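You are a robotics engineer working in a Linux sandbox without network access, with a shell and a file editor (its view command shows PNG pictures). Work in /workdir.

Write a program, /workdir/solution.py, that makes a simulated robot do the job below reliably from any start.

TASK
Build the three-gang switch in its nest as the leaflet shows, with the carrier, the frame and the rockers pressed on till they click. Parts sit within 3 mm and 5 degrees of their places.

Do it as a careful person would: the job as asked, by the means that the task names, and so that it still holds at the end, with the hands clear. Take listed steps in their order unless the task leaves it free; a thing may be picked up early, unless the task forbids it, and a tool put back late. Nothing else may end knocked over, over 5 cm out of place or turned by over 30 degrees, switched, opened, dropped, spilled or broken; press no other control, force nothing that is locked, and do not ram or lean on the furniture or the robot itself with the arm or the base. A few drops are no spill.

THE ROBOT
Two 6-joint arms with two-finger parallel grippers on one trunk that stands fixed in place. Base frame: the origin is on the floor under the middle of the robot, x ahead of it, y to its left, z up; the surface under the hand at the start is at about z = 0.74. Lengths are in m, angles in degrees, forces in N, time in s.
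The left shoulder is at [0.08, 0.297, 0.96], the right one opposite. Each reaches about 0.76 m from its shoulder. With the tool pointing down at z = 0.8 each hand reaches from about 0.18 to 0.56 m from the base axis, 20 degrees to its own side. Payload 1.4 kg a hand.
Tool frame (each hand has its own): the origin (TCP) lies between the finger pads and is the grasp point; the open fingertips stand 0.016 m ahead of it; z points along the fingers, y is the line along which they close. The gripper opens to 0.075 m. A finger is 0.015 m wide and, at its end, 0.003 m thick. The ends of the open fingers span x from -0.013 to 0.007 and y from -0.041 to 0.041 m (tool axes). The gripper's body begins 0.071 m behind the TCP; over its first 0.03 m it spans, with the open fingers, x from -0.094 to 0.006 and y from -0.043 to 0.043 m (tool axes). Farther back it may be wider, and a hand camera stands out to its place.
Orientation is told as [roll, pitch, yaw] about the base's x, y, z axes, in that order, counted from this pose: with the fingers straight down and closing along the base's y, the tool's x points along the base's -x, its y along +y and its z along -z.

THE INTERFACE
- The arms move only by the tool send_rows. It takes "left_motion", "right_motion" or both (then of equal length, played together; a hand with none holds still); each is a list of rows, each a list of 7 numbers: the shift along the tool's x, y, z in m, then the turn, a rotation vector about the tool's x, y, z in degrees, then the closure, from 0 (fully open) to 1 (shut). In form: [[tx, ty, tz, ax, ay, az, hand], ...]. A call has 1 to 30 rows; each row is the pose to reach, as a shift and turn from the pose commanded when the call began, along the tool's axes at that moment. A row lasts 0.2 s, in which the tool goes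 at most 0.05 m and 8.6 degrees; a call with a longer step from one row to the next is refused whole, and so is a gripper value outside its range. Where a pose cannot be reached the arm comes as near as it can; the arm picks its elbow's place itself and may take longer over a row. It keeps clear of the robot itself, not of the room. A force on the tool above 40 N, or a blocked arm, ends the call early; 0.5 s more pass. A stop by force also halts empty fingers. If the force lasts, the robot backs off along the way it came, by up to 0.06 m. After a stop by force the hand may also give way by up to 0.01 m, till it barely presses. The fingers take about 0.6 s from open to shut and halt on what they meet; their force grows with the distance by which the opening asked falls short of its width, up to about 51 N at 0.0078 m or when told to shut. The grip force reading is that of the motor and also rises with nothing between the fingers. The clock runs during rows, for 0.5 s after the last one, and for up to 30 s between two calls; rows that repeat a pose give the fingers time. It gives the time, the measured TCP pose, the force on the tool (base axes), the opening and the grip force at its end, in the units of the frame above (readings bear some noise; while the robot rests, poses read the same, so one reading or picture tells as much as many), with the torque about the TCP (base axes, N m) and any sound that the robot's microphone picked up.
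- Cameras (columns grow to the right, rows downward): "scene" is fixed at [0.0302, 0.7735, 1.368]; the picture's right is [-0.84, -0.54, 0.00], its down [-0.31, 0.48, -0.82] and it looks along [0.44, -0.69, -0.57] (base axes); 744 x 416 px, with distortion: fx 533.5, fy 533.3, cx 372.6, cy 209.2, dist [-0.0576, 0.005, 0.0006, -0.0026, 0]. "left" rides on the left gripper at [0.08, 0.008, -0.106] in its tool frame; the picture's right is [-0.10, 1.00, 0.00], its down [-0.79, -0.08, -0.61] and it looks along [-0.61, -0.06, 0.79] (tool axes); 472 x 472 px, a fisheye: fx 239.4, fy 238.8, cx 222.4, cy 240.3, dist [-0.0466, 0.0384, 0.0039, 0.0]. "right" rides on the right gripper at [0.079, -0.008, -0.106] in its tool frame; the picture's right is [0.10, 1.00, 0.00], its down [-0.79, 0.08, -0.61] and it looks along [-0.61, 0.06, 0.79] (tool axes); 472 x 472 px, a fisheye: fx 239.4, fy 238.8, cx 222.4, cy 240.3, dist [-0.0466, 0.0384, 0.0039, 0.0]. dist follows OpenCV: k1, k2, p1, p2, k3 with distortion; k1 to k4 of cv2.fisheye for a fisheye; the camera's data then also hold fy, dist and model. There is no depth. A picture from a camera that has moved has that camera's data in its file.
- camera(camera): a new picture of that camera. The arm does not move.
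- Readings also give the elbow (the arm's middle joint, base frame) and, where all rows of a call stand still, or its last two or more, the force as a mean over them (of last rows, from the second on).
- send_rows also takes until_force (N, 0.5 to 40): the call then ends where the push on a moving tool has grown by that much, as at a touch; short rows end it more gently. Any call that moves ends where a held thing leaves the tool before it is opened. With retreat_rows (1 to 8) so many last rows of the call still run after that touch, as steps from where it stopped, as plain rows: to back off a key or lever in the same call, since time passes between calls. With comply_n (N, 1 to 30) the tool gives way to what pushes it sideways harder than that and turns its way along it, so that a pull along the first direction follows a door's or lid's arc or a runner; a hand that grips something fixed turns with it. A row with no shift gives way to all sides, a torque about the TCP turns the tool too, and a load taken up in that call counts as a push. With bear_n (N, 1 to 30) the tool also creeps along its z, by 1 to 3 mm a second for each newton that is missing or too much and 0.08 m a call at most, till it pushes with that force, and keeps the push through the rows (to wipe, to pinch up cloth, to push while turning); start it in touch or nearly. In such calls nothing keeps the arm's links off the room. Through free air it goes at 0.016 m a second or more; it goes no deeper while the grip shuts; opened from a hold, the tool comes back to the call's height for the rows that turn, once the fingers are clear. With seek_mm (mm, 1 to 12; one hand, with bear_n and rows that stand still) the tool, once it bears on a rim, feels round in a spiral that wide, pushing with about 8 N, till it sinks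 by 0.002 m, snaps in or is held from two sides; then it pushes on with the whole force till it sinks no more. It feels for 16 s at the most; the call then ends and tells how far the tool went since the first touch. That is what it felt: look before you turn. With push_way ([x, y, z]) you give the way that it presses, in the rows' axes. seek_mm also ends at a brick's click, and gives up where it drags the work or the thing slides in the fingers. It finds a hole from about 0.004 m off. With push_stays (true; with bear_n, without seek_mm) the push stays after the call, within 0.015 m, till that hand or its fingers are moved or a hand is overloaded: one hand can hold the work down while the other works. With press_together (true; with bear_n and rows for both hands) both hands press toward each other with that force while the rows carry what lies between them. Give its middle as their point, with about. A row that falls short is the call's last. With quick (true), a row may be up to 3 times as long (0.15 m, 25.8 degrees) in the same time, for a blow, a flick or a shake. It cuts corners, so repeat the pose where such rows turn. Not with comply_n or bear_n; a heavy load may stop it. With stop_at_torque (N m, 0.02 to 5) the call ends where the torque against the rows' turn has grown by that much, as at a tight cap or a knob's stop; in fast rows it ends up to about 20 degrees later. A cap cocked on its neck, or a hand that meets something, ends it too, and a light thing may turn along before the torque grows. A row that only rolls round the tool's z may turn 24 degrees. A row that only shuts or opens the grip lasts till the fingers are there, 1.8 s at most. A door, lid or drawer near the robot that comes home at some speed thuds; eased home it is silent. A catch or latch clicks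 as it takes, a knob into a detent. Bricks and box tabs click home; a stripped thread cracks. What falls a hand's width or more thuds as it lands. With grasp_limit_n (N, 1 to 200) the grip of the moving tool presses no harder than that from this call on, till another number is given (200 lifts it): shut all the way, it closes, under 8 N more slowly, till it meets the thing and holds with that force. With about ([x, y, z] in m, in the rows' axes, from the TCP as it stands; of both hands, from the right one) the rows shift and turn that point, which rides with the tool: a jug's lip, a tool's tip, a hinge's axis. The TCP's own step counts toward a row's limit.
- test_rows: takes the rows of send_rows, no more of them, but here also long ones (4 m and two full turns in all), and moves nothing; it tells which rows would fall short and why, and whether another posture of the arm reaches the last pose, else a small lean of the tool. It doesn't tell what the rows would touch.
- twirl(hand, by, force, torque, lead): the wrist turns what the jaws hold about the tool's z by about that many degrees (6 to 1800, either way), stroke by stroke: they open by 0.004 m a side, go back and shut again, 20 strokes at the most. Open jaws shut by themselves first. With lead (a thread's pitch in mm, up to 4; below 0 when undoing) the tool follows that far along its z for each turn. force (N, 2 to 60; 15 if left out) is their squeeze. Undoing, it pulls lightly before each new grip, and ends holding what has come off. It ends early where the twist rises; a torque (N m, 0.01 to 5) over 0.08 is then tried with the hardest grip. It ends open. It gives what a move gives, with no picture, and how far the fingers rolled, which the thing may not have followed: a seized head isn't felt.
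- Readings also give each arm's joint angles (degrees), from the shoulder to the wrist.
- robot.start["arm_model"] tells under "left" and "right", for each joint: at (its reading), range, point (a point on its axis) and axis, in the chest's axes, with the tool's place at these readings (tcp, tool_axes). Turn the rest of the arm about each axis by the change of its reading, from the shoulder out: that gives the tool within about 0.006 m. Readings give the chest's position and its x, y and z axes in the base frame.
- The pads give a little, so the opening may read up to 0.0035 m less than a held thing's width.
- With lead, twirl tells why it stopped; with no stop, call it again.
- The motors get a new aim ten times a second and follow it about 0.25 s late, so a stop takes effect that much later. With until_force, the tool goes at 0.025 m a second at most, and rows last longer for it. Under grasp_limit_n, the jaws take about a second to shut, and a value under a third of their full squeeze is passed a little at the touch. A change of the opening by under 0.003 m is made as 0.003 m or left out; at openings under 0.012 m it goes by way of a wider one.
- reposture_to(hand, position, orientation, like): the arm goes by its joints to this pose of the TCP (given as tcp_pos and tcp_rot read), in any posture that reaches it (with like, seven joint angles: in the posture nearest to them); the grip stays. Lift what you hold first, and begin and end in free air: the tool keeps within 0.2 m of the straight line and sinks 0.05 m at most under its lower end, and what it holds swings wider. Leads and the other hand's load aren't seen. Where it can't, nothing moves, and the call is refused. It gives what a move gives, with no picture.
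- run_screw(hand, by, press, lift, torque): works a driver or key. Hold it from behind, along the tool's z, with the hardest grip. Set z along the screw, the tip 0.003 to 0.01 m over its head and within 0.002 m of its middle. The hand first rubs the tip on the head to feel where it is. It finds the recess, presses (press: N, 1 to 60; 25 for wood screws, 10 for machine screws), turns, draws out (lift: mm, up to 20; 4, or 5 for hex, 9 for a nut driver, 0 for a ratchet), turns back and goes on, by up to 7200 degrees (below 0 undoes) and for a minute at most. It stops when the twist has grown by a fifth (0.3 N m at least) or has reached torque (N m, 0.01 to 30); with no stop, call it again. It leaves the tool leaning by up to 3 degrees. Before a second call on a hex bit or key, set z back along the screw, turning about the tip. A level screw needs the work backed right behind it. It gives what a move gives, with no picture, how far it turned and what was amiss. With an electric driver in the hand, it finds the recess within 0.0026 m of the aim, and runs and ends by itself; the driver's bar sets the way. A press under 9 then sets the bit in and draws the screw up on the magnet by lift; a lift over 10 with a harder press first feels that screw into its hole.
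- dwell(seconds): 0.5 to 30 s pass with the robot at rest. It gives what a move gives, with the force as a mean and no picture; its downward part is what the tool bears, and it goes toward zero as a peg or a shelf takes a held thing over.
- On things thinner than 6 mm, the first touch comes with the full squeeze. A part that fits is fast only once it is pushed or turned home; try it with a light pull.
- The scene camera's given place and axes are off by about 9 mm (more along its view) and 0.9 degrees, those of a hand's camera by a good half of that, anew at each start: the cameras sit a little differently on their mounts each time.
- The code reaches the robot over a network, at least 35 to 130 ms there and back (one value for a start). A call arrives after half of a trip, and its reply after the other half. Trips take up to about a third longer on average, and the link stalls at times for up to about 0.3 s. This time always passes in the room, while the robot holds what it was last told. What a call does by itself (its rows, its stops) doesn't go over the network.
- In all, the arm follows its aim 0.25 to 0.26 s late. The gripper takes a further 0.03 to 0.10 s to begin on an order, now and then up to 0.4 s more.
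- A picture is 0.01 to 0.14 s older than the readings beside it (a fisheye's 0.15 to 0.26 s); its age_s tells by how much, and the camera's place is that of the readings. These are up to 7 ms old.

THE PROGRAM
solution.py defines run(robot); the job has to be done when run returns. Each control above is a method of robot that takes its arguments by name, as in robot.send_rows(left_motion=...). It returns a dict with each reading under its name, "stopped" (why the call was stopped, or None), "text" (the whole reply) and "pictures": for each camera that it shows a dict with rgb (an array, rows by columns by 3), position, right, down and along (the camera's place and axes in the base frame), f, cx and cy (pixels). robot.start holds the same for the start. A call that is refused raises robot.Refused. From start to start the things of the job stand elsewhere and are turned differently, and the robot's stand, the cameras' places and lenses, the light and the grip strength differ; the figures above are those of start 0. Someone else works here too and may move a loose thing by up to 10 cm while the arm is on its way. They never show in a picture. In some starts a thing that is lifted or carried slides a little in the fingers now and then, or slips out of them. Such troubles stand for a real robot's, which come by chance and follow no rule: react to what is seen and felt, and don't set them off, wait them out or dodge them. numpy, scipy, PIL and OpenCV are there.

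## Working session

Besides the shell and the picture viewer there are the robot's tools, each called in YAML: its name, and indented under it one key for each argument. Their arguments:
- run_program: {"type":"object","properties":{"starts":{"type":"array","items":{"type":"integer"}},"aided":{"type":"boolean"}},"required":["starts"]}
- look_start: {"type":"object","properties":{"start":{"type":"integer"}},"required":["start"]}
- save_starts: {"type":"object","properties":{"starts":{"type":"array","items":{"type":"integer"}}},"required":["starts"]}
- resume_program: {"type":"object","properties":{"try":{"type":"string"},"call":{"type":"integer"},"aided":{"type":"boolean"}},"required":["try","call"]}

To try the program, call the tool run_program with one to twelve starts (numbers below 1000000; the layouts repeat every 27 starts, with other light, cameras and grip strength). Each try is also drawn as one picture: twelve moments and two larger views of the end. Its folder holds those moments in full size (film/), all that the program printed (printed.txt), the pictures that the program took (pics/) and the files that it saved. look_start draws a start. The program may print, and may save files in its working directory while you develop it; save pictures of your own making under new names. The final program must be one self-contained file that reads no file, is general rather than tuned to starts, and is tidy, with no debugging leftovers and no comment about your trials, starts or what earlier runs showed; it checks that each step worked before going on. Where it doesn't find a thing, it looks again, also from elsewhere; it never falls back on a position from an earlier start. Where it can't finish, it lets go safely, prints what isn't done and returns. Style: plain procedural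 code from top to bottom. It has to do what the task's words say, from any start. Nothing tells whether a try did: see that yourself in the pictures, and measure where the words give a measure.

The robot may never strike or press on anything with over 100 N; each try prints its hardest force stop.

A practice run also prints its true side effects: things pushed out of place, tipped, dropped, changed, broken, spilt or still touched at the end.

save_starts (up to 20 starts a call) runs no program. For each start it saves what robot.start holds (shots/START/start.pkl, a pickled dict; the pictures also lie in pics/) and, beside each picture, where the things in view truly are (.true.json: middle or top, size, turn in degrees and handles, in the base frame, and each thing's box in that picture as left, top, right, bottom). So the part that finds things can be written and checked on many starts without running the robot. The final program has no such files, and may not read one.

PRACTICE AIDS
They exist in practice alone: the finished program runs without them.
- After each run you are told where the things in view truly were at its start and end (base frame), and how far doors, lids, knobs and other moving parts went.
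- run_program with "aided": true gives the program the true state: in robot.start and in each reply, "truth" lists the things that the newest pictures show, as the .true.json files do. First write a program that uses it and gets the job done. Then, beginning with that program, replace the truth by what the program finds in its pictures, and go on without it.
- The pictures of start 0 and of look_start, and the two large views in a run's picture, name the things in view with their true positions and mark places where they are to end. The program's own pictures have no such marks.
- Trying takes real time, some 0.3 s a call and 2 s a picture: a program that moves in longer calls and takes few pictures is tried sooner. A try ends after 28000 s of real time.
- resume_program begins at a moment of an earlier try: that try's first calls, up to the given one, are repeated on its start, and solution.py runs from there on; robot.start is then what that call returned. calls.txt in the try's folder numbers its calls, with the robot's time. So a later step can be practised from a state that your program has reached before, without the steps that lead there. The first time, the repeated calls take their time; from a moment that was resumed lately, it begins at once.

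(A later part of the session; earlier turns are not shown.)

```bash
cd /workdir && cat lib0.py lib1.py
```

```text
import functools
import itertools
from types import SimpleNamespace

import cv2
import numpy as np
from numpy.linalg import inv, norm
from scipy.optimize import least_squares
from scipy.spatial.transform import Rotation

MM = 0.001
TABLE = 0.74
HANDS = ("left", "right")
SIDE = {"left": 1, "right": -1}
DOWN = np.diag([-1.0, 1.0, -1.0])
OPEN = 0.075

# What the program has found out so far; run() fills it.
S = SimpleNamespace()


# ---------------------------------------------------------------- poses

def pose(rot=np.eye(3), at=(0, 0, 0)):
    T = np.eye(4)
    T[:3, :3], T[:3, 3] = rot, at
    return T


def shift(x=0.0, y=0.0, z=0.0):
    return pose(at=(x, y, z))


def turn(axis, degrees):
    c, s = np.cos(np.radians(degrees)), np.sin(np.radians(degrees))
    i, j = {"x": (1, 2), "y": (2, 0), "z": (0, 1)}[axis]
    T = np.eye(4)
    T[i, i], T[i, j], T[j, i], T[j, j] = c, -s, s, c
    return T


def twist(v):
    """The pose for a rotation vector (radians) followed by a shift."""
    return pose(cv2.Rodrigues(np.array(v[:3], float))[0], v[3:6])


def untwist(T):
    return np.r_[Rotation.from_matrix(T[:3, :3]).as_rotvec(), T[:3, 3]]


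def apply(T, points):
    return np.asarray(points) @ T[:3, :3].T + T[:3, 3]


def angle(A, B):
    return np.degrees(np.arccos(np.clip((np.trace(A[:3, :3].T @ B[:3, :3]) - 1) / 2, -1, 1)))


def blend(A, B, share):
    return A @ twist(untwist(inv(A) @ B) * share)


def aimed(at, heading=0.0, tilt=0.0):
    """A tool pose whose fingers lean out by tilt towards heading."""
    return shift(*at) @ turn("z", heading) @ turn("y", -tilt) @ pose(DOWN)


def yaw_of(T):
    return np.degrees(np.arctan2(T[1, 0], T[0, 0]))


# ---------------------------------------------------------------- the arms

UPPER_ARM, FOREARM, ELBOW_BEND = 0.264, 0.2522, np.radians(13.76)
WRIST, HAND_LENGTH, HAND_OFFSET, SHOULDER_OFFSET = 0.074, 0.1665, 0.0437, 0.02
JOINT_LOW = np.radians([-140, -80, 10, -86, 6, -115])
JOINT_HIGH = np.radians([165, 114, 170, 86, 174, 115])
STICKING = np.radians([0.35, 0.85, 0.8, 0.5, 0.35, 0.45])
ROCKING = STICKING * [1, 1, -1, 1, -1, 1]
BEAM = np.array([0.151, 0.362, 0.86])
HAND_BALLS = np.array([(x, side * y, z, radius) for side in (-1, 1) for x, y, z, radius in
                       ((-5, 33, -22, 39), (76, 7, -137, 34), (-76, 56, -68, 25))]) * MM


def arm_base(hand):
    return np.array([0.06, 0.3 * SIDE[hand], 0.96])


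def forward(hand, q):
    side, up = SIDE[hand], np.array([0, 0, 1.0])
    out = np.array([np.cos(q[0]), -side * np.sin(q[0]), 0])
    across = np.array([-out[1], out[0], 0])
    slope, pitch = q[1] + q[2] - ELBOW_BEND, np.pi - q[1] - q[2] - q[3]
    down, ahead = out * np.sin(pitch) - up * np.cos(pitch), out * np.cos(pitch) + up * np.sin(pitch)
    wrist = (arm_base(hand) + WRIST * down
             + out * (SHOULDER_OFFSET + UPPER_ARM * np.sin(q[1]) + FOREARM * np.sin(slope))
             + up * (UPPER_ARM * np.cos(q[1]) + FOREARM * np.cos(slope)))
    z = down * np.sin(q[4]) - side * across * np.cos(q[4])
    beside = across * np.sin(q[4]) + side * down * np.cos(q[4])
    x = -ahead * np.cos(q[5]) - side * beside * np.sin(q[5])
    y = beside * np.cos(q[5]) - side * ahead * np.sin(q[5])
    return pose(np.column_stack([x, y, z]), wrist + HAND_OFFSET * x + HAND_LENGTH * z)


def inverse(hand, T):
    """Joint angles for one or many tool poses, and the length the arm has to spare."""
    side = SIDE[hand]
    x, y, z = T[..., :3, 0], T[..., :3, 1], T[..., :3, 2]
    wrist = T[..., :3, 3] - HAND_OFFSET * x - HAND_LENGTH * z - arm_base(hand)
    swing = np.arctan2(wrist[..., 1], wrist[..., 0])
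    c, s = np.cos(swing), np.sin(swing)
    pitch = np.arctan2(z[..., 0] * c + z[..., 1] * s, -z[..., 2])
    lean = np.arcsin(np.clip(z[..., 1] * c - z[..., 0] * s, -1, 1))
    far = np.hypot(wrist[..., 0], wrist[..., 1]) - SHOULDER_OFFSET - WRIST * np.sin(pitch)
    high = wrist[..., 2] + WRIST * np.cos(pitch)
    span = np.hypot(far, high)
    bend = np.arccos(np.clip((span ** 2 - UPPER_ARM ** 2 - FOREARM ** 2) / (2 * UPPER_ARM * FOREARM), -1, 1))
    shoulder = np.arctan2(far, high) - np.arctan2(FOREARM * np.sin(bend), UPPER_ARM + FOREARM * np.cos(bend))
    ahead = np.stack([c * np.cos(pitch), s * np.cos(pitch), np.sin(pitch)], -1)
    roll = np.arctan2((y * ahead).sum(-1), -(x * ahead).sum(-1))
    elbow = bend + ELBOW_BEND
    q = [-side * swing, shoulder, elbow, np.pi - pitch - shoulder - elbow, np.pi / 2 + side * lean, -side * roll]
    return np.stack(q, -1), UPPER_ARM + FOREARM - span


def body_room(T):
    """For one or many tool poses, how far the hand stays from the beam that carries the arms."""
    places = HAND_BALLS[:, :3] @ T[..., :3, :3].swapaxes(-1, -2) + T[..., None, :3, 3]
    outside = np.abs(places) - BEAM
    return (norm(np.maximum(outside, 0), axis=-1) - HAND_BALLS[:, 3]).min(-1)


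def reachable(hand, T, spare=0.006):
    q, left_over = inverse(hand, T)
    return (left_over > spare) & (q > JOINT_LOW).all(-1) & (q < JOINT_HIGH).all(-1) & (body_room(T) > 4 * spare - 0.016)


def drawn_in(hand, T, spare=0.005):
    """The pose, brought nearer till the arm has some length to spare: fully stretched, it feels false forces."""
    way = (arm_base(hand) - T[:3, 3]) * [1, 1, 0]
    for _ in range(4):
        T = shift(*way / norm(way) * max(0, spare - inverse(hand, T)[1])) @ T
    return T


def weight_levers(q):
    """How hard gravity pulls on each joint, in shares of its pull on the stretched arm."""
    pitch = np.pi - q[1] - q[2] - q[3]
    hand = np.sin(pitch) * (0.4 + 0.6 * np.sin(q[4]))
    forearm = 0.8 * np.sin(q[1] + q[2] - ELBOW_BEND) + 0.2 * hand
    return np.array([0, 0.55 * np.sin(q[1]) + 0.45 * forearm, forearm, hand, -np.cos(pitch) * np.cos(q[4]), 0])


def true_pose(hand, q, errors=None):
    """Where the tool really is when the motors read q: offsets, sag and the tool's seat."""
    e = S.errors[hand] if errors is None else errors
    return forward(hand, q + e[:6] + e[6:12] * weight_levers(q)) @ twist(e[12:18])


def motor_pose(hand, T):
    """The pose that the motors read when the tool really is at T."""
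    e = S.errors[hand]
    real = inverse(hand, T @ inv(twist(e[12:18])))[0]
    q = real - e[:6]
    return forward(hand, q - e[6:12] * weight_levers(q))


def reading(hand, reply=None):
    reply = reply or S.reply
    rot = Rotation.from_euler("xyz", reply[hand + "_tcp_rot"], degrees=True).as_matrix()
    return pose(rot @ DOWN, reply[hand + "_tcp_pos"])


def where(hand):
    return true_pose(hand, inverse(hand, reading(hand))[0])


def width(hand):
    return S.reply[hand + "_width"]


def between(A, B, step=0.035, degrees=7.0):
    count = int(np.ceil(max(norm((B - A)[:3, 3]) / step, angle(A, B) / degrees, 1)))
    return [blend(A, B, (k + 1) / count) for k in range(count)]


def play(hand, poses, gap=None, **options):
    """Send motor poses as rows. Returns False if the call ended early or fell short."""
    if gap is not None:
        S.gap[hand] = gap
    closure = float(np.clip(1 - S.gap[hand] / OPEN, 0, 1))
    poses = [drawn_in(hand, T, 3.4 * MM) for T in poses]
    poses = [T for A, B in zip([S.command[hand]] + poses, poses) for T in between(A, B, 0.046, 8.4)]
    for first in range(0, len(poses), 30):
        batch, back = poses[first:first + 30], inv(S.command[hand])
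        steps = [untwist(back @ T) for T in batch]
        rows = [[*map(float, v[3:]), *map(float, np.degrees(v[:3])), closure] for v in steps]
        S.reply = S.robot.send_rows(**{hand + "_motion": rows}, **options)
        S.command[hand] = batch[-1]
        S.clicks += "snap" in S.reply["text"] or "click" in S.reply["text"]
        if S.reply["stopped"] or "out of reach" in S.reply["text"]:
            S.command[hand], S.rests[hand] = forward(hand, inverse(hand, reading(hand))[0] - S.droop[hand] / 2), 0
            return False
    return True


def easing(hand, T, rows=16):
    """Rows that rock the joints to and fro about T, ever less, which frees them of their friction."""
    q = inverse(hand, T)[0] - S.droop[hand]
    return [forward(hand, q + ROCKING * strength * (-1) ** k)
            for k, strength in enumerate(np.r_[np.linspace(1.9, 0.4, rows), 0])]


def come_to_rest(hand, poses, gap=None):
    """Go through motor poses and ease the joints at the last."""
    return play(hand, poses + easing(hand, poses[-1]), gap)


def swing(hand, A, B):
    """Motor poses from A to B with all joints turning evenly."""
    qa, qb = inverse(hand, A)[0], inverse(hand, B)[0]
    count = int(np.ceil(np.degrees(np.abs(qb - qa).max()) / 6)) + 1
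    poses = [A]
    for k in range(count):
        poses += between(poses[-1], forward(hand, qa + (qb - qa) * (k + 1) / count), 0.045, 8.2)
    return poses[1:]


def move(hand, T, gap=None):
    """Slowly and straight to the true pose T."""
    return come_to_rest(hand, between(S.command[hand], motor_pose(hand, T), 0.008), gap)


def settle(hand, T, within, gap, narrow, lead):
    """Come to rest at the true pose T, as nearly as friction allows; within counts along the room's axes.

    Moving fingers may shake a joint loose, so the pose must also hold once they have gone from gap to narrow.
    lead is how far beyond T the hand is aimed; it is improved in place.
    """
    for attempt in range(6):
        for step in (lambda: move(hand, shift(*lead) @ T, gap), lambda: narrow == gap or play(hand, [S.command[hand]], narrow)):
            if not step():
                return False
            off = (where(hand) - T)[:3, 3]
            if norm(off / within) > 1 + 0.2 * attempt:
                break
        else:
            return True
        lead -= off / (attempt + 2.5)
    return norm(off / within) < 3


# ---------------------------------------------------------------- pictures

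def project(pic, points):
    """Pixels of points given in the fisheye camera's frame."""
    k, off = pic["dist"], np.hypot(points[..., 0], points[..., 1]) + 1e-12
    t = np.arctan2(off, points[..., 2])
    t2 = t * t
    scale = t * (1 + t2 * (k[0] + t2 * (k[1] + t2 * (k[2] + t2 * k[3])))) / off
    return np.stack([pic["cx"] + pic["f"] * scale * points[..., 0],
                     pic["cy"] + pic["fy"] * scale * points[..., 1]], -1)


def rays(pic, pixels):
    k = pic["dist"]
    x, y = (pixels[..., 0] - pic["cx"]) / pic["f"], (pixels[..., 1] - pic["cy"]) / pic["fy"]
    off = np.hypot(x, y) + 1e-12
    grid = np.linspace(0, 1.6, 800)
    t = np.interp(off, grid * (1 + k[0] * grid ** 2 + k[1] * grid ** 4 + k[2] * grid ** 6 + k[3] * grid ** 8), grid)
    return np.stack([np.sin(t) * x / off, np.sin(t) * y / off, np.cos(t)], -1)


def given_pose(pic):
    u, _, v = np.linalg.svd(np.column_stack([pic["right"], pic["down"], pic["along"]]))
    return pose(u @ v, pic["position"])


def camera_pose(pic):
    return true_pose(pic["hand"], pic["q"]) @ S.mount[pic["hand"]]


def prepare(pic, hand, gap):
    """Add to a picture the joint angles, the camera's true pose and the colour gradients."""
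    pic = dict(pic, hand=hand, gap=gap)
    pic["q"] = inverse(hand, given_pose(pic) @ inv(S.given_mount[hand]))[0]
    pic["pose"] = camera_pose(pic)
    rgb = cv2.GaussianBlur(pic["rgb"].astype(np.float32), (0, 0), 0.6)
    tones = np.dstack([rgb.mean(2), 2 * (rgb[..., 0] - rgb[..., 1]), 1.5 * (rgb[..., 2] - rgb[..., 1])])
    pic["dx"], pic["dy"] = cv2.Scharr(tones, -1, 1, 0) / 32, cv2.Scharr(tones, -1, 0, 1) / 32
    return pic


def look(hand):
    return prepare(S.robot.camera(camera=hand)["pictures"][hand], hand, width(hand))


def in_view(pic, pixels, margin=4):
    size = np.array(pic["rgb"].shape[1::-1])
    return ((pixels > margin) & (pixels < size - 1 - margin)).all(-1) & (
        norm(pixels - [pic["cx"], pic["cy"]], axis=-1) < 1.02 * pic["f"] - margin)


def lookup(image, pixels):
    at = np.clip(np.rint(pixels).astype(int), 0, np.array(image.shape[1::-1]) - 1)
    return image[at[..., 1], at[..., 0]]


# ---------------------------------------------------------------- edge models

def rectangle(x, y, z, length, depth, inside=0):
    """Four edges; inside is +1 where the inside is brighter, -1 where darker, 0 if either."""
    corners = [(x + a * length / 2, y + b * depth / 2, z) for a, b in ((-1, -1), (1, -1), (1, 1), (-1, 1))]
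    return [(corners[k], corners[(k + 1) % 4], inside) for k in range(4)]


def circle(x, y, z, radius, inside=0):
    corners = [(x + 1.05 * radius * np.cos(a), y + 1.05 * radius * np.sin(a), z) for a in np.arange(10) * np.pi / 5]
    return [(corners[k], corners[(k + 1) % 10], inside) for k in range(10)]


def box_edges(x, y, low, high, length, depth):
    top, foot = rectangle(x, y, high, length, depth), rectangle(x, y, low, length, depth)
    return top + foot + [(a[0], b[0], 0) for a, b in zip(top, foot)]


def spans(boxes):
    """Lowest and highest corners of boxes given in mm as (x, y, low, high, length, depth)."""
    return np.array([[(x - length / 2, y - depth / 2, low), (x + length / 2, y + depth / 2, high)]
                     for x, y, low, high, length, depth in boxes], float).reshape(-1, 2, 3) * MM


def edge_model(edges, boxes=(), step=1.5):
    """Points along edges, and the boxes that may hide them; from mm."""
    points, ways, signs = [np.zeros((0, 3))], [np.zeros((0, 3))], []
    for a, b, sign in edges:
        a, b = np.array(a, float), np.array(b, float)
        length = norm(b - a)
        count = max(1, round((length - 2) / step))
        share = 0.5 + ((np.arange(count) + 0.5) / count - 0.5) * max(length - 2, 0) / length
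        points.append(a + share[:, None] * (b - a))
        ways.append(np.tile((b - a) / length, (count, 1)))
        signs += [sign] * count
    return SimpleNamespace(points=np.vstack(points) * MM, ways=np.vstack(ways), signs=np.array(signs, int),
                           faces=np.zeros((len(signs), 2, 3)), bevels=np.zeros(len(signs)), boxes=spans(boxes))


def picked(model, which):
    return SimpleNamespace(**{name: value if name == "boxes" else value[which] for name, value in vars(model).items()})


def joined(models):
    return SimpleNamespace(**{name: np.concatenate([getattr(m, name) for m in models]) for name in vars(models[0])})


def inside(points, boxes, margin=0.0):
    return ((points[..., None, :] > boxes[:, 0] - margin) & (points[..., None, :] < boxes[:, 1] + margin)).all(-1).any(-1)


def solid(layers, marks=(), step=1.2):
    """The edge model of a body made of layers, each some boxes and the bevel of their outer edges."""
    body, models = spans([box for boxes, _ in layers for box in boxes]), [edge_model(marks, (), step)]
    for boxes, bevel in layers:
        for box in boxes:
            model = edge_model(box_edges(*box), [box], step)
            across = np.sign(model.points - model.boxes[0].mean(0))[:, None] * np.eye(3)
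            model.faces = across[np.abs(model.ways) < 0.5].reshape(-1, 2, 3)
            filled = [inside(model.points + 1e-4 * (a * model.faces[:, 0] + b * model.faces[:, 1]), body)
                      for a, b in ((1, 1), (1, -1), (-1, 1))]
< truncated lines 370-453 >
    slope /= norm(slope, axis=2, keepdims=True) + 4
    if covered is not None:
        slope[covered] = 0
    pad = 2 * pixels_off + 1
    slope = np.pad(slope, ((pad, pad), (pad, pad), (0, 0)))
    seen = ~hidden(model.points, inv(T)[:3, 3], model.boxes)
    seen &= np.cumsum(seen) % max(1, seen.sum() // 200) == 0
    best = (-np.inf, T, np.zeros(2))
    for yaw, scale in itertools.product(yaws, scales):
        tried = T @ turn("z", yaw)
        tried[:3, 3] *= scale
        pixels, normals = edge_pixels(pic, tried, model.points[seen], model.ways[seen])
        corners = np.clip(np.rint(pixels).astype(int) + pad - pixels_off, 0, np.array(slope.shape[1::-1]) - pad)
        votes = np.zeros((pad, pad), np.float32)
        for (u, v), normal, sign in zip(corners, normals.astype(np.float32), model.signs[seen]):
            vote = slope[v:v + pad, u:u + pad] @ normal
            votes += vote * sign if sign else 0.6 * np.abs(vote)
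        if votes.max() > best[0]:
            best = (votes.max(), tried, np.array(np.unravel_index(votes.argmax(), votes.shape))[::-1] - pixels_off)
    _, T, off = best
    middle = project(pic, T[:3, 3])
    return twist(np.r_[np.cross(rays(pic, middle), rays(pic, middle + off)), 0, 0, 0]) @ T


# ---------------------------------------------------------------- the fingers

def finger_model(gap):
    """The fingers' outline as their own camera sees it, in the tool's frame."""
    edges = []
    for side in (-1, 1):
        for a, b in (((6.8, 2.6, 15), (6.8, 5.6, -2)), ((7, 6.3, -9), (7, 16.1, -33)),
                     ((-11, -0.1, 14), (-41.6, 1.55, -22)), ((7, -0.3, 16), (7, 2.7, 16))):
            edges.append((*[(x, side * (gap / MM / 2 + y), z) for x, y, z in (a, b)], 0))
    model = edge_model(edges, step=1.5)
    return picked(model, np.repeat(np.arange(len(model.points)), np.where(model.points[:, 2] > 15.9 * MM, 4, 1)))


def fill(mask, pic, T, corners, value=1):
    """Paint the outline of a convex body with these corners."""
    pairs = np.array(list(itertools.combinations(range(len(corners)), 2)))
    share = np.linspace(0, 1, 5)[:, None, None]
    points = (corners[pairs[:, 0]] * share + corners[pairs[:, 1]] * (1 - share)).reshape(-1, 3)
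    outline = cv2.convexHull(np.rint(project(pic, apply(T, points)) * 8).astype(np.int32))
    cv2.fillConvexPoly(mask, outline, value, cv2.LINE_8, 3)


def finger_pieces(gap):
    """Each finger as convex pieces, in the tool's frame."""
    levels = [(16, -6.5, 0, 2.5), (-6, -25, 0, 6.3), (-45, -60, 0, 22), (-62, -94, 0, 24)]
    return [np.array([(x, side * (gap / MM / 2 + y), z) for z, back, inner, outer in pair
                      for x, y in ((7, inner), (7, outer), (back, inner), (back, inner + 2.5))]) * MM
            for side in (-1, 1) for pair in zip(levels, levels[1:])]


def hand_mask(pic, margin=2):
    """The pixels that the hand itself covers."""
    mask, T = np.zeros(pic["rgb"].shape[:2], np.uint8), inv(S.mount[pic["hand"]])
    for piece in finger_pieces(pic["gap"]):
        fill(mask, pic, T, piece)
    mask[int(project(pic, apply(T, [0.007, 0, -0.05]))[1]):] = 1
    return cv2.dilate(mask, np.ones((2 * margin + 1,) * 2, np.uint8)) > 0


# ---------------------------------------------------------------- the nest
# Its frame: origin in the middle of the housing's top, x along it towards the lamp, y towards the bar.

PITCH = 30
FIXTURE_EDGES = [edge for a in (-1, 1) for edge in rectangle(a * 57.5, 0, -6.6, 9.5, 29.6, 1) + [
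    edge for b in (-1, 1) for edge in rectangle(a * 34, b * 31.45, -6.6, 21.7, 9.7, 1)
    + circle(a * 66.8, b * 37.8, -13.3, 4.1, 1)]]
HOUSING_EDGES = (rectangle(0, 0, 0, 104, 52, 1) + rectangle(0, 17.95, 0, 72.3, 9.1, -1)
                 + rectangle(44.45, 0.25, 0, 8.4, 14.4, -1)
                 + [edge for x in (-PITCH, 0, PITCH) for edge in
                    rectangle(x, 0.4, 0, 12.4, 20.55, -1) + rectangle(x, -17.35, 0, 14.4, 10.1, -1)])
HOUSING_BOX = (0, 0, -14, 0, 104, 52)
EMPTY_NEST = edge_model(FIXTURE_EDGES + HOUSING_EDGES, [HOUSING_BOX], 2)


def start_up(robot):
    S.robot, S.reply = robot, robot.start
    S.command = {hand: reading(hand) for hand in HANDS}
    S.loose, S.built, S.fixtures, S.failed, S.held, S.working = [], [], [], [], None, None
    S.droop = {hand: np.zeros(6) for hand in HANDS}
    S.gap = {hand: OPEN for hand in HANDS}
    S.rests = {hand: 30 for hand in HANDS}
    S.errors = {hand: np.zeros(18) for hand in HANDS}
    S.gains = {hand: np.ones(3, np.float32) for hand in HANDS}
    S.given_mount, S.mount, S.sightings, S.nest, S.clicks = {}, {}, [], None, 0
    S.detours, S.searches = 0, 0
    for hand in HANDS:
        model = robot.start["arm_model"][hand]
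        u, _, v = np.linalg.svd(np.array(model["tool_axes"]).T)
        tool = pose(u @ v, robot.start[hand + "_tcp_pos"])
        S.given_mount[hand] = S.mount[hand] = inv(tool) @ given_pose(robot.start["pictures"][hand])


def fit_mount(hand, pics):
    """Where the camera really sits on the hand, from the fingers' outline at several openings."""
    views = [(pic, np.eye(4), finger_model(pic["gap"]), None) for pic in pics]
    by_hue = [(dict(pic, dx=pic["dx"][..., [1, 1]], dy=pic["dy"][..., [1, 1]]), *rest) for pic, *rest in views]
    given, spread, best = inv(S.given_mount[hand]), (0.4, 0.4, 0.4, 10, 10, 10), (0, None)
    for along, (pic, _, model, _) in itertools.product(np.arange(-0.018, 0.013, 0.006), by_hue[::2]):
        T = pose(given[:3, :3], search_edges(pic, shift(z=along) @ given, model, 26)[:3, 3])
        best = max(best, fit_edges(by_hue, T, spread, (4, 3, 3, 2, 2, 1.5))[::-1], key=lambda found: found[0])
    T, score = fit_edges(views, best[1], spread, (1.5, 1, 1, 0.7, 0.7))
    return score, inv(T)
from lib0 import *

CAMERA_BOX = apply(shift(80, 0, -106) @ turn("y", -37), list(itertools.product((-11, 11), (-14, -5, 5, 14), (-28, -17, -7, 3)))) * MM
HAND_CORNERS = np.vstack([CAMERA_BOX, np.array([(x, y, z) for x, z in ((7, 16), (-13, 16), (7, -71), (-97, -51))
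                                                for y in (-43, 43)]) * MM])
SAFE = TABLE + 0.075


def lifted(T, level=SAFE):
    """The pose raised till all of the hand and its load is above the level."""
    points = HAND_CORNERS
    if S.held:
        points = np.vstack([points, apply(S.held.pose, S.held.corners)])
    return shift(z=max(0, level - apply(T, points)[:, 2].min())) @ T


def kept_off(T):
    """The pose, moved ahead till the hand is well clear of the robot's body."""
    for ahead in np.arange(0, 0.15, 0.005):
        if body_room(shift(x=ahead) @ T) > 0.02:
            break
    return shift(x=ahead) @ T


def travel(hand, T, gap=None, level=SAFE, ease=False):
    """To the true pose T by way of the free room above the table."""
    goal = drawn_in(hand, motor_pose(hand, drawn_in(hand, T)), 4 * MM)
    first, last = (drawn_in(hand, lifted(P, level)) for P in (S.command[hand], goal))
    poses = [S.command[hand]]
    for P in [first] + [drawn_in(hand, kept_off(lifted(P, level))) for P in swing(hand, first, last)] + [last, goal]:
        poses += between(poses[-1], P, 0.045, 8.3)
    if not (come_to_rest(hand, poses[1:], gap) if ease else play(hand, poses[1:] + [goal] * 2, gap)):
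        return False
    if ease and S.rests[hand] >= 4:
        S.droop[hand] += 0.15 * np.clip(inverse(hand, reading(hand))[0] - inverse(hand, goal)[0], -STICKING, STICKING)
    # A stop leaves the commanded pose unknown; the places where the arm comes to rest tell it anew.
    while S.rests[hand] < 4 and play(hand, easing(hand, goal)):
        S.rests[hand] += 1
        asked = forward(hand, inverse(hand, reading(hand))[0] - S.droop[hand])
        S.command[hand] = blend(S.command[hand], asked, 1 / S.rests[hand])
    return True


def park(hand, gap=None):
    return travel(hand, aimed((0.27, 0.45 * SIDE[hand], 0.93), 15 * SIDE[hand]), gap)


# ---------------------------------------------------------------- colours

MAT = np.array([57.0, 88.0, 76.0], np.float32)


def balanced(pic):
    """The picture with its colours scaled so that the mat has its usual green."""
    if "balanced" not in pic:
        rgb = cv2.GaussianBlur(pic["rgb"].astype(np.float32), (0, 0), 0.8)
        some = cv2.blur(rgb, (5, 5))[::4, ::4].reshape(-1, 3)
        green = some[(some[:, 1] > 1.15 * some[:, 0] + 3) & (some[:, 1] > some[:, 2]) & (some[:, 2] > 0.5 * some[:, 1])]
        if len(green) > 200:
            S.gains[pic["hand"]] = MAT / np.median(green, axis=0)
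        pic["balanced"] = rgb * S.gains[pic["hand"]]
    return pic["balanced"]


def chroma(rgb):
    """Redness, blueness and lightness."""
    r, g, b = np.moveaxis(np.log(rgb + 6), -1, 0)
    return r - g, b - g, g - np.log(MAT[1] + 6)


def from_above(pic, level, step=0.002):
    """The table as seen from above: colours, which of them are valid, and their places."""
    x, y = np.meshgrid(np.arange(0.2, 0.86, step), np.arange(-0.66, 0.66, step))
    places = np.dstack([x, y, np.full_like(x, level)])
    pixels = project(pic, apply(inv(pic["pose"]), places))
    valid = in_view(pic, pixels) & ~lookup(hand_mask(pic, 4), pixels)
    return cv2.remap(balanced(pic), pixels.astype(np.float32), None, cv2.INTER_LINEAR), valid, places


# ---------------------------------------------------------------- finding the nest

NEST_TOP = TABLE + 0.024


def fit_nest(pic, guess, model=EMPTY_NEST, pixels_off=0, covered=None):
    """The nest's pose in the camera's frame, from a guess of it, and the share of its edges found."""
    covered = hand_mask(pic) if covered is None else covered
    if pixels_off:
        wide = pixels_off > 15
        guess = search_edges(pic, guess, model, pixels_off, (-9, -6, -3, 0, 3, 6, 9) if wide else (0,),
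                             (0.94, 0.97, 1, 1.03, 1.06) if wide else (0.98, 1, 1.02), covered)
    return fit_edges([(pic, np.eye(4), model, covered)], guess, [2, 2, 2, 4, 4, 4])


def find_nest(pics):
    """The nest is the large blue-grey thing whose edges fit the model."""
    best = (0, np.eye(4))
    for pic in pics:
        rgb, valid, places = from_above(pic, NEST_TOP - 0.012)
        red, blue, _ = chroma(rgb)
        mask = cv2.morphologyEx((valid & (red > -0.25) & (red < 0.12) & (blue > -0.03)).astype(np.uint8),
                                cv2.MORPH_CLOSE, np.ones((5, 5)))
        count, labels, stats, _ = cv2.connectedComponentsWithStats(cv2.morphologyEx(mask, cv2.MORPH_OPEN, np.ones((9, 9))))
        for k in np.nonzero((stats[:, 4] > 2000) & (stats[:, 4] < 6500))[0]:
            middle, sides, slant = cv2.minAreaRect((places[labels == k][:, :2] / MM).astype(np.float32))
            for flip in (0, 180):
                guess = shift(middle[0] * MM, middle[1] * MM, NEST_TOP) @ turn("z", slant + flip + 90 * (sides[1] > sides[0]))
                T, score = fit_nest(pic, inv(pic["pose"]) @ guess, pixels_off=20)
                best = max(best, (score, pic["pose"] @ T), key=lambda found: found[0])
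    return best


# ---------------------------------------------------------------- calibrating the arms on the nest

ERROR_SPREAD = np.r_[np.radians([1.2, 1.5, 1.5, 1.5, 1.5, 3, 0.01, 0.6, 0.6, 0.5, 0.4, 0.01, 0.7, 0.7, 0.7]), 0.002, 0.002, 0.003]


def calibrate():
    """Fit the arms' errors and the nest's place to all sightings of the nest."""
    def unpack(v):
        return ({"left": v[:18] * ERROR_SPREAD, "right": v[18:36] * ERROR_SPREAD},
                shift(v[36] * 0.01, v[37] * 0.01, NEST_TOP) @ turn("z", v[38]))

    def misses(v):
        errors, nest = unpack(v)
        out = [v[:36]]
        for hand, q, seen in S.sightings:
            miss = untwist(inv(true_pose(hand, q, errors[hand]) @ S.mount[hand] @ seen) @ nest)
            far = norm(seen[:3, 3]) / 0.2
            out += [miss[:3] / np.radians(0.15 + 0.15 * far ** 2), miss[3:] / ((0.5 + 0.3 * far ** 2) * MM)]
        return np.concatenate(out)

    v = np.r_[S.errors["left"] / ERROR_SPREAD, S.errors["right"] / ERROR_SPREAD, S.nest[:2, 3] * 100, yaw_of(S.nest)]
    S.errors, S.nest = unpack(least_squares(misses, v, loss="soft_l1", f_scale=2, max_nfev=15, ftol=1e-4).x)
    return misses(v)


def viewpoint(hand, target, heading, tilt, distance, off=22):
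    """The tool pose whose camera sees the target at this distance, off degrees from the fingers' direction."""
    T = aimed((0, 0, 0), heading, tilt)
    sight = apply(T @ turn("y", -off), [0, 0, distance])
    return shift(*np.array(target) - sight - apply(T, S.mount[hand][:3, 3])) @ T


def sight_nest(pic, pixels_off):
    T, score = fit_nest(pic, inv(pic["pose"]) @ S.nest, pixels_off=pixels_off)
    if score > 0.6:
        S.sightings.append((pic["hand"], pic["q"], T))
    return score


def calibrate_arm(hand):
    """Look at the nest from many sides. Returns the pictures."""
    pics = []
    for heading, tilt, distance in [(0, 12, 0.27), (35, 30, 0.22), (0, 38, 0.21), (-35, 15, 0.2),
                                    (-90, 42, 0.21), (-90, 25, 0.2), (-60, 30, 0.26), (0, 25, 0.19)]:
        T = viewpoint(hand, S.nest[:3, 3], heading * SIDE[hand], tilt, distance, 15)
        travel(hand, lifted(T, TABLE + 0.06), level=TABLE + 0.06)
        pics.append(look(hand))
        score = sight_nest(pics[-1], 30 if len(pics) < 3 else 10)
        note("nest %.2f" % score)
        if len(pics) < 3:
            calibrate()
    calibrate()
    return pics


def overview(hand, aside=0.0):
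    """Pictures of this arm's half of the table."""
    pics = []
    for x, y, tilt in [(0.3, 0.4, 0), (0.44, 0.47, 15), (0.57, 0.48, 27), (0.6, 0.28, 27), (0.53, 0.08, 24),
                       (0.42, 0.12, 15), (0.29, 0.15, 0)]:
        travel(hand, aimed((x - abs(aside), y * SIDE[hand] + aside, 0.92), 0, tilt), OPEN)
        pics.append(look(hand))
    return pics


def calibrate_camera(hand):
    for aside in (0, -0.08, 0.06):
        pics = []
        for gap in (0.075, 0.045, 0.015):
            travel(hand, aimed((0.3 - abs(aside), (0.42 + aside) * SIDE[hand], 0.88), 0, -20), gap)
            play(hand, [S.command[hand]] * 2)
            pics.append(look(hand))
        score, S.mount[hand] = fit_mount(hand, pics)
        note("mount %.2f" % score, tw(inv(S.given_mount[hand]) @ S.mount[hand]))
        if score > 0.65:
            return


def get_ready():
    """Find the nest and learn the errors of the cameras and arms. Returns pictures of the whole table."""
    pics = []
    for hand in HANDS:
        park(hand)
    for hand in HANDS:
        calibrate_camera(hand)
        for aside in (0, -0.05, 0.05):
            pics += overview(hand, aside)
            if S.nest is None:
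                score, T = find_nest(pics[-7:])
                S.nest = shift(*T[:2, 3], NEST_TOP) @ turn("z", yaw_of(T)) if score > 0.55 else None
            if S.nest is not None:
                break
        else:
            return []
        pics += calibrate_arm(hand)
        park(hand)
    return [dict(pic, pose=camera_pose(pic)) for pic in pics]
```

```bash
cd /workdir && sed -n 365,458p lib0.py
```

```text
            model = edge_model(box_edges(*box), [box], step)
            across = np.sign(model.points - model.boxes[0].mean(0))[:, None] * np.eye(3)
            model.faces = across[np.abs(model.ways) < 0.5].reshape(-1, 2, 3)
            filled = [inside(model.points + 1e-4 * (a * model.faces[:, 0] + b * model.faces[:, 1]), body)
                      for a, b in ((1, 1), (1, -1), (-1, 1))]
            outer = (np.abs(model.points) > np.abs(spans(boxes)).max((0, 1)) - 1e-6)[:, :2].any(1)
            model.bevels = bevel * MM * outer
            end = np.abs((model.points - model.boxes[0].mean(0)) * model.ways).sum(1) + model.bevels
            whole = end < np.abs((model.boxes[0, 1] - model.boxes[0, 0]) * model.ways).sum(1) / 2
            models.append(picked(model, ~np.any(filled, axis=0) & whole))
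    return joined(models)


def outline(model, eye):
    """Where the edges show from this eye, bevels allowed for, and how sharp they look."""
    facing = np.einsum("nij,nj->ni", model.faces, eye - model.points)
    crease = (facing > 0).all(1)
    first = np.where(crease, 0.5, (facing[:, 0] > 0) == (facing.sum(1) > 0))[:, None]
    cut = first * model.faces[:, 0] + (1 - first) * model.faces[:, 1]
    sharp = np.where(crease, 0.5 / (1 + (model.bevels / (0.6 * MM)) ** 2), 1.0)
    return model.points - cut * model.bevels[:, None], sharp


def hidden(points, eye, boxes):
    """Which points the boxes hide from the eye."""
    way = (eye - points + 1e-10)[:, None]
    a, b = (boxes[:, 0] + 2e-5 - points[:, None]) / way, (boxes[:, 1] - 2e-5 - points[:, None]) / way
    return (np.maximum(np.minimum(a, b).max(2), 0) < np.minimum(np.maximum(a, b).min(2), 1)).any(1)


def edge_pixels(pic, T, points, ways):
    """Pixels and outward normals of edge points; T takes them to the camera's frame."""
    pixels = project(pic, apply(T, points))
    along = project(pic, apply(T, points + ways * 1e-4)) - pixels
    along /= norm(along, axis=1, keepdims=True) + 1e-12
    return pixels, np.column_stack([along[:, 1], -along[:, 0]])


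def match_edges(pic, T, model, reach, covered=None):
    """Find in the picture the edge nearest to each visible model point."""
    points, sharp = outline(model, inv(T)[:3, 3])
    pixels, normals = edge_pixels(pic, T, points, model.ways)
    seen = in_view(pic, pixels) & ~hidden(model.points, inv(T)[:3, 3], model.boxes)
    if covered is not None:
        seen &= ~lookup(covered, pixels)
    pixels, normals, signs = pixels[seen], normals[seen], model.signs[seen, None]
    if not seen.any():
        return points[seen], pixels, normals, np.zeros(0), np.zeros(0)
    offsets = np.arange(-np.ceil(2.5 * reach + 1), np.ceil(2.5 * reach + 1) + 0.1, 0.5)
    at = (pixels[:, None] + offsets[:, None] * normals[:, None]).astype(np.float32)
    slope = (cv2.remap(pic["dx"], at, None, cv2.INTER_CUBIC) * normals[:, None, :1]
             + cv2.remap(pic["dy"], at, None, cv2.INTER_CUBIC) * normals[:, None, 1:])
    strength = np.where(signs == 0, norm(slope, axis=2), np.maximum(0, slope[..., 0] * signs))
    peaks = (strength[:, 1:-1] >= strength[:, :-2]) & (strength[:, 1:-1] > strength[:, 2:])
    merit = peaks * np.sqrt(strength[:, 1:-1]) * np.exp(-0.5 * (offsets[1:-1] / (1.5 * reach)) ** 2)
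    row, k = np.arange(len(pixels)), merit.argmax(1) + 1
    before, peak, after = strength[row, k - 1], strength[row, k], strength[row, k + 1]
    off = offsets[k] + np.clip(0.25 * (before - after) / np.minimum(before - 2 * peak + after, -1e-6), -0.5, 0.5)
    weights = (merit.max(1) > 0) * peak ** 2 / (peak ** 2 + 16) * np.exp(-0.5 * (off / reach) ** 2)
    return points[seen], pixels + normals * off[:, None], normals, weights * sharp[seen], sharp[seen]


def fit_edges(views, T, spread, reaches=(3, 2, 1.5, 1, 1, 0.7, 0.7), seat=np.eye(4)):
    """Move the pose T till the model's edges lie on those in the pictures.

    views holds (picture, camera pose, model, covered pixels). spread says how far T may be
    off about (degrees) and along (mm) its own axes; the model sits at seat in T.
    Returns the model's pose and the share of its edges found.
    """
    scale, v, score = np.r_[np.radians(spread[:3]), np.array(spread[3:]) * MM], np.zeros(6), 0.0
    for reach in reaches:
        normal, side, found = np.eye(6), v.copy(), np.zeros(2)
        for pic, camera, model, covered in views:
            start = inv(camera) @ T
            points, pixels, normals, weights, worth = match_edges(pic, start @ twist(v * scale) @ seat, model, reach, covered)
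            misses = [((project(pic, apply(start @ twist((v + d) * scale) @ seat, points)) - pixels) * normals).sum(1)
                      for d in np.vstack([np.zeros(6), np.eye(6) * 1e-3])]
            slopes = (np.array(misses[1:]) - misses[0]) / 1e-3
            normal += (slopes * weights) @ slopes.T
            side += (slopes * weights) @ misses[0]
            found += weights.sum(), worth.sum()
        v -= np.linalg.solve(normal, side)
        score = found[0] / max(found[1], 10)
    return T @ twist(v * scale) @ seat, score


def search_edges(pic, T, model, pixels_off, yaws=(0,), scales=(1,), covered=None):
    """The pose near T (model to camera) whose edges fit best, over shifts, turns and distances."""
    slope = cv2.GaussianBlur(np.dstack([pic["dx"][..., 0], pic["dy"][..., 0]]), (0, 0), 1.2)
    slope /= norm(slope, axis=2, keepdims=True) + 4
    if covered is not None:
        slope[covered] = 0
    pad = 2 * pixels_off + 1
    slope = np.pad(slope, ((pad, pad), (pad, pad), (0, 0)))
```

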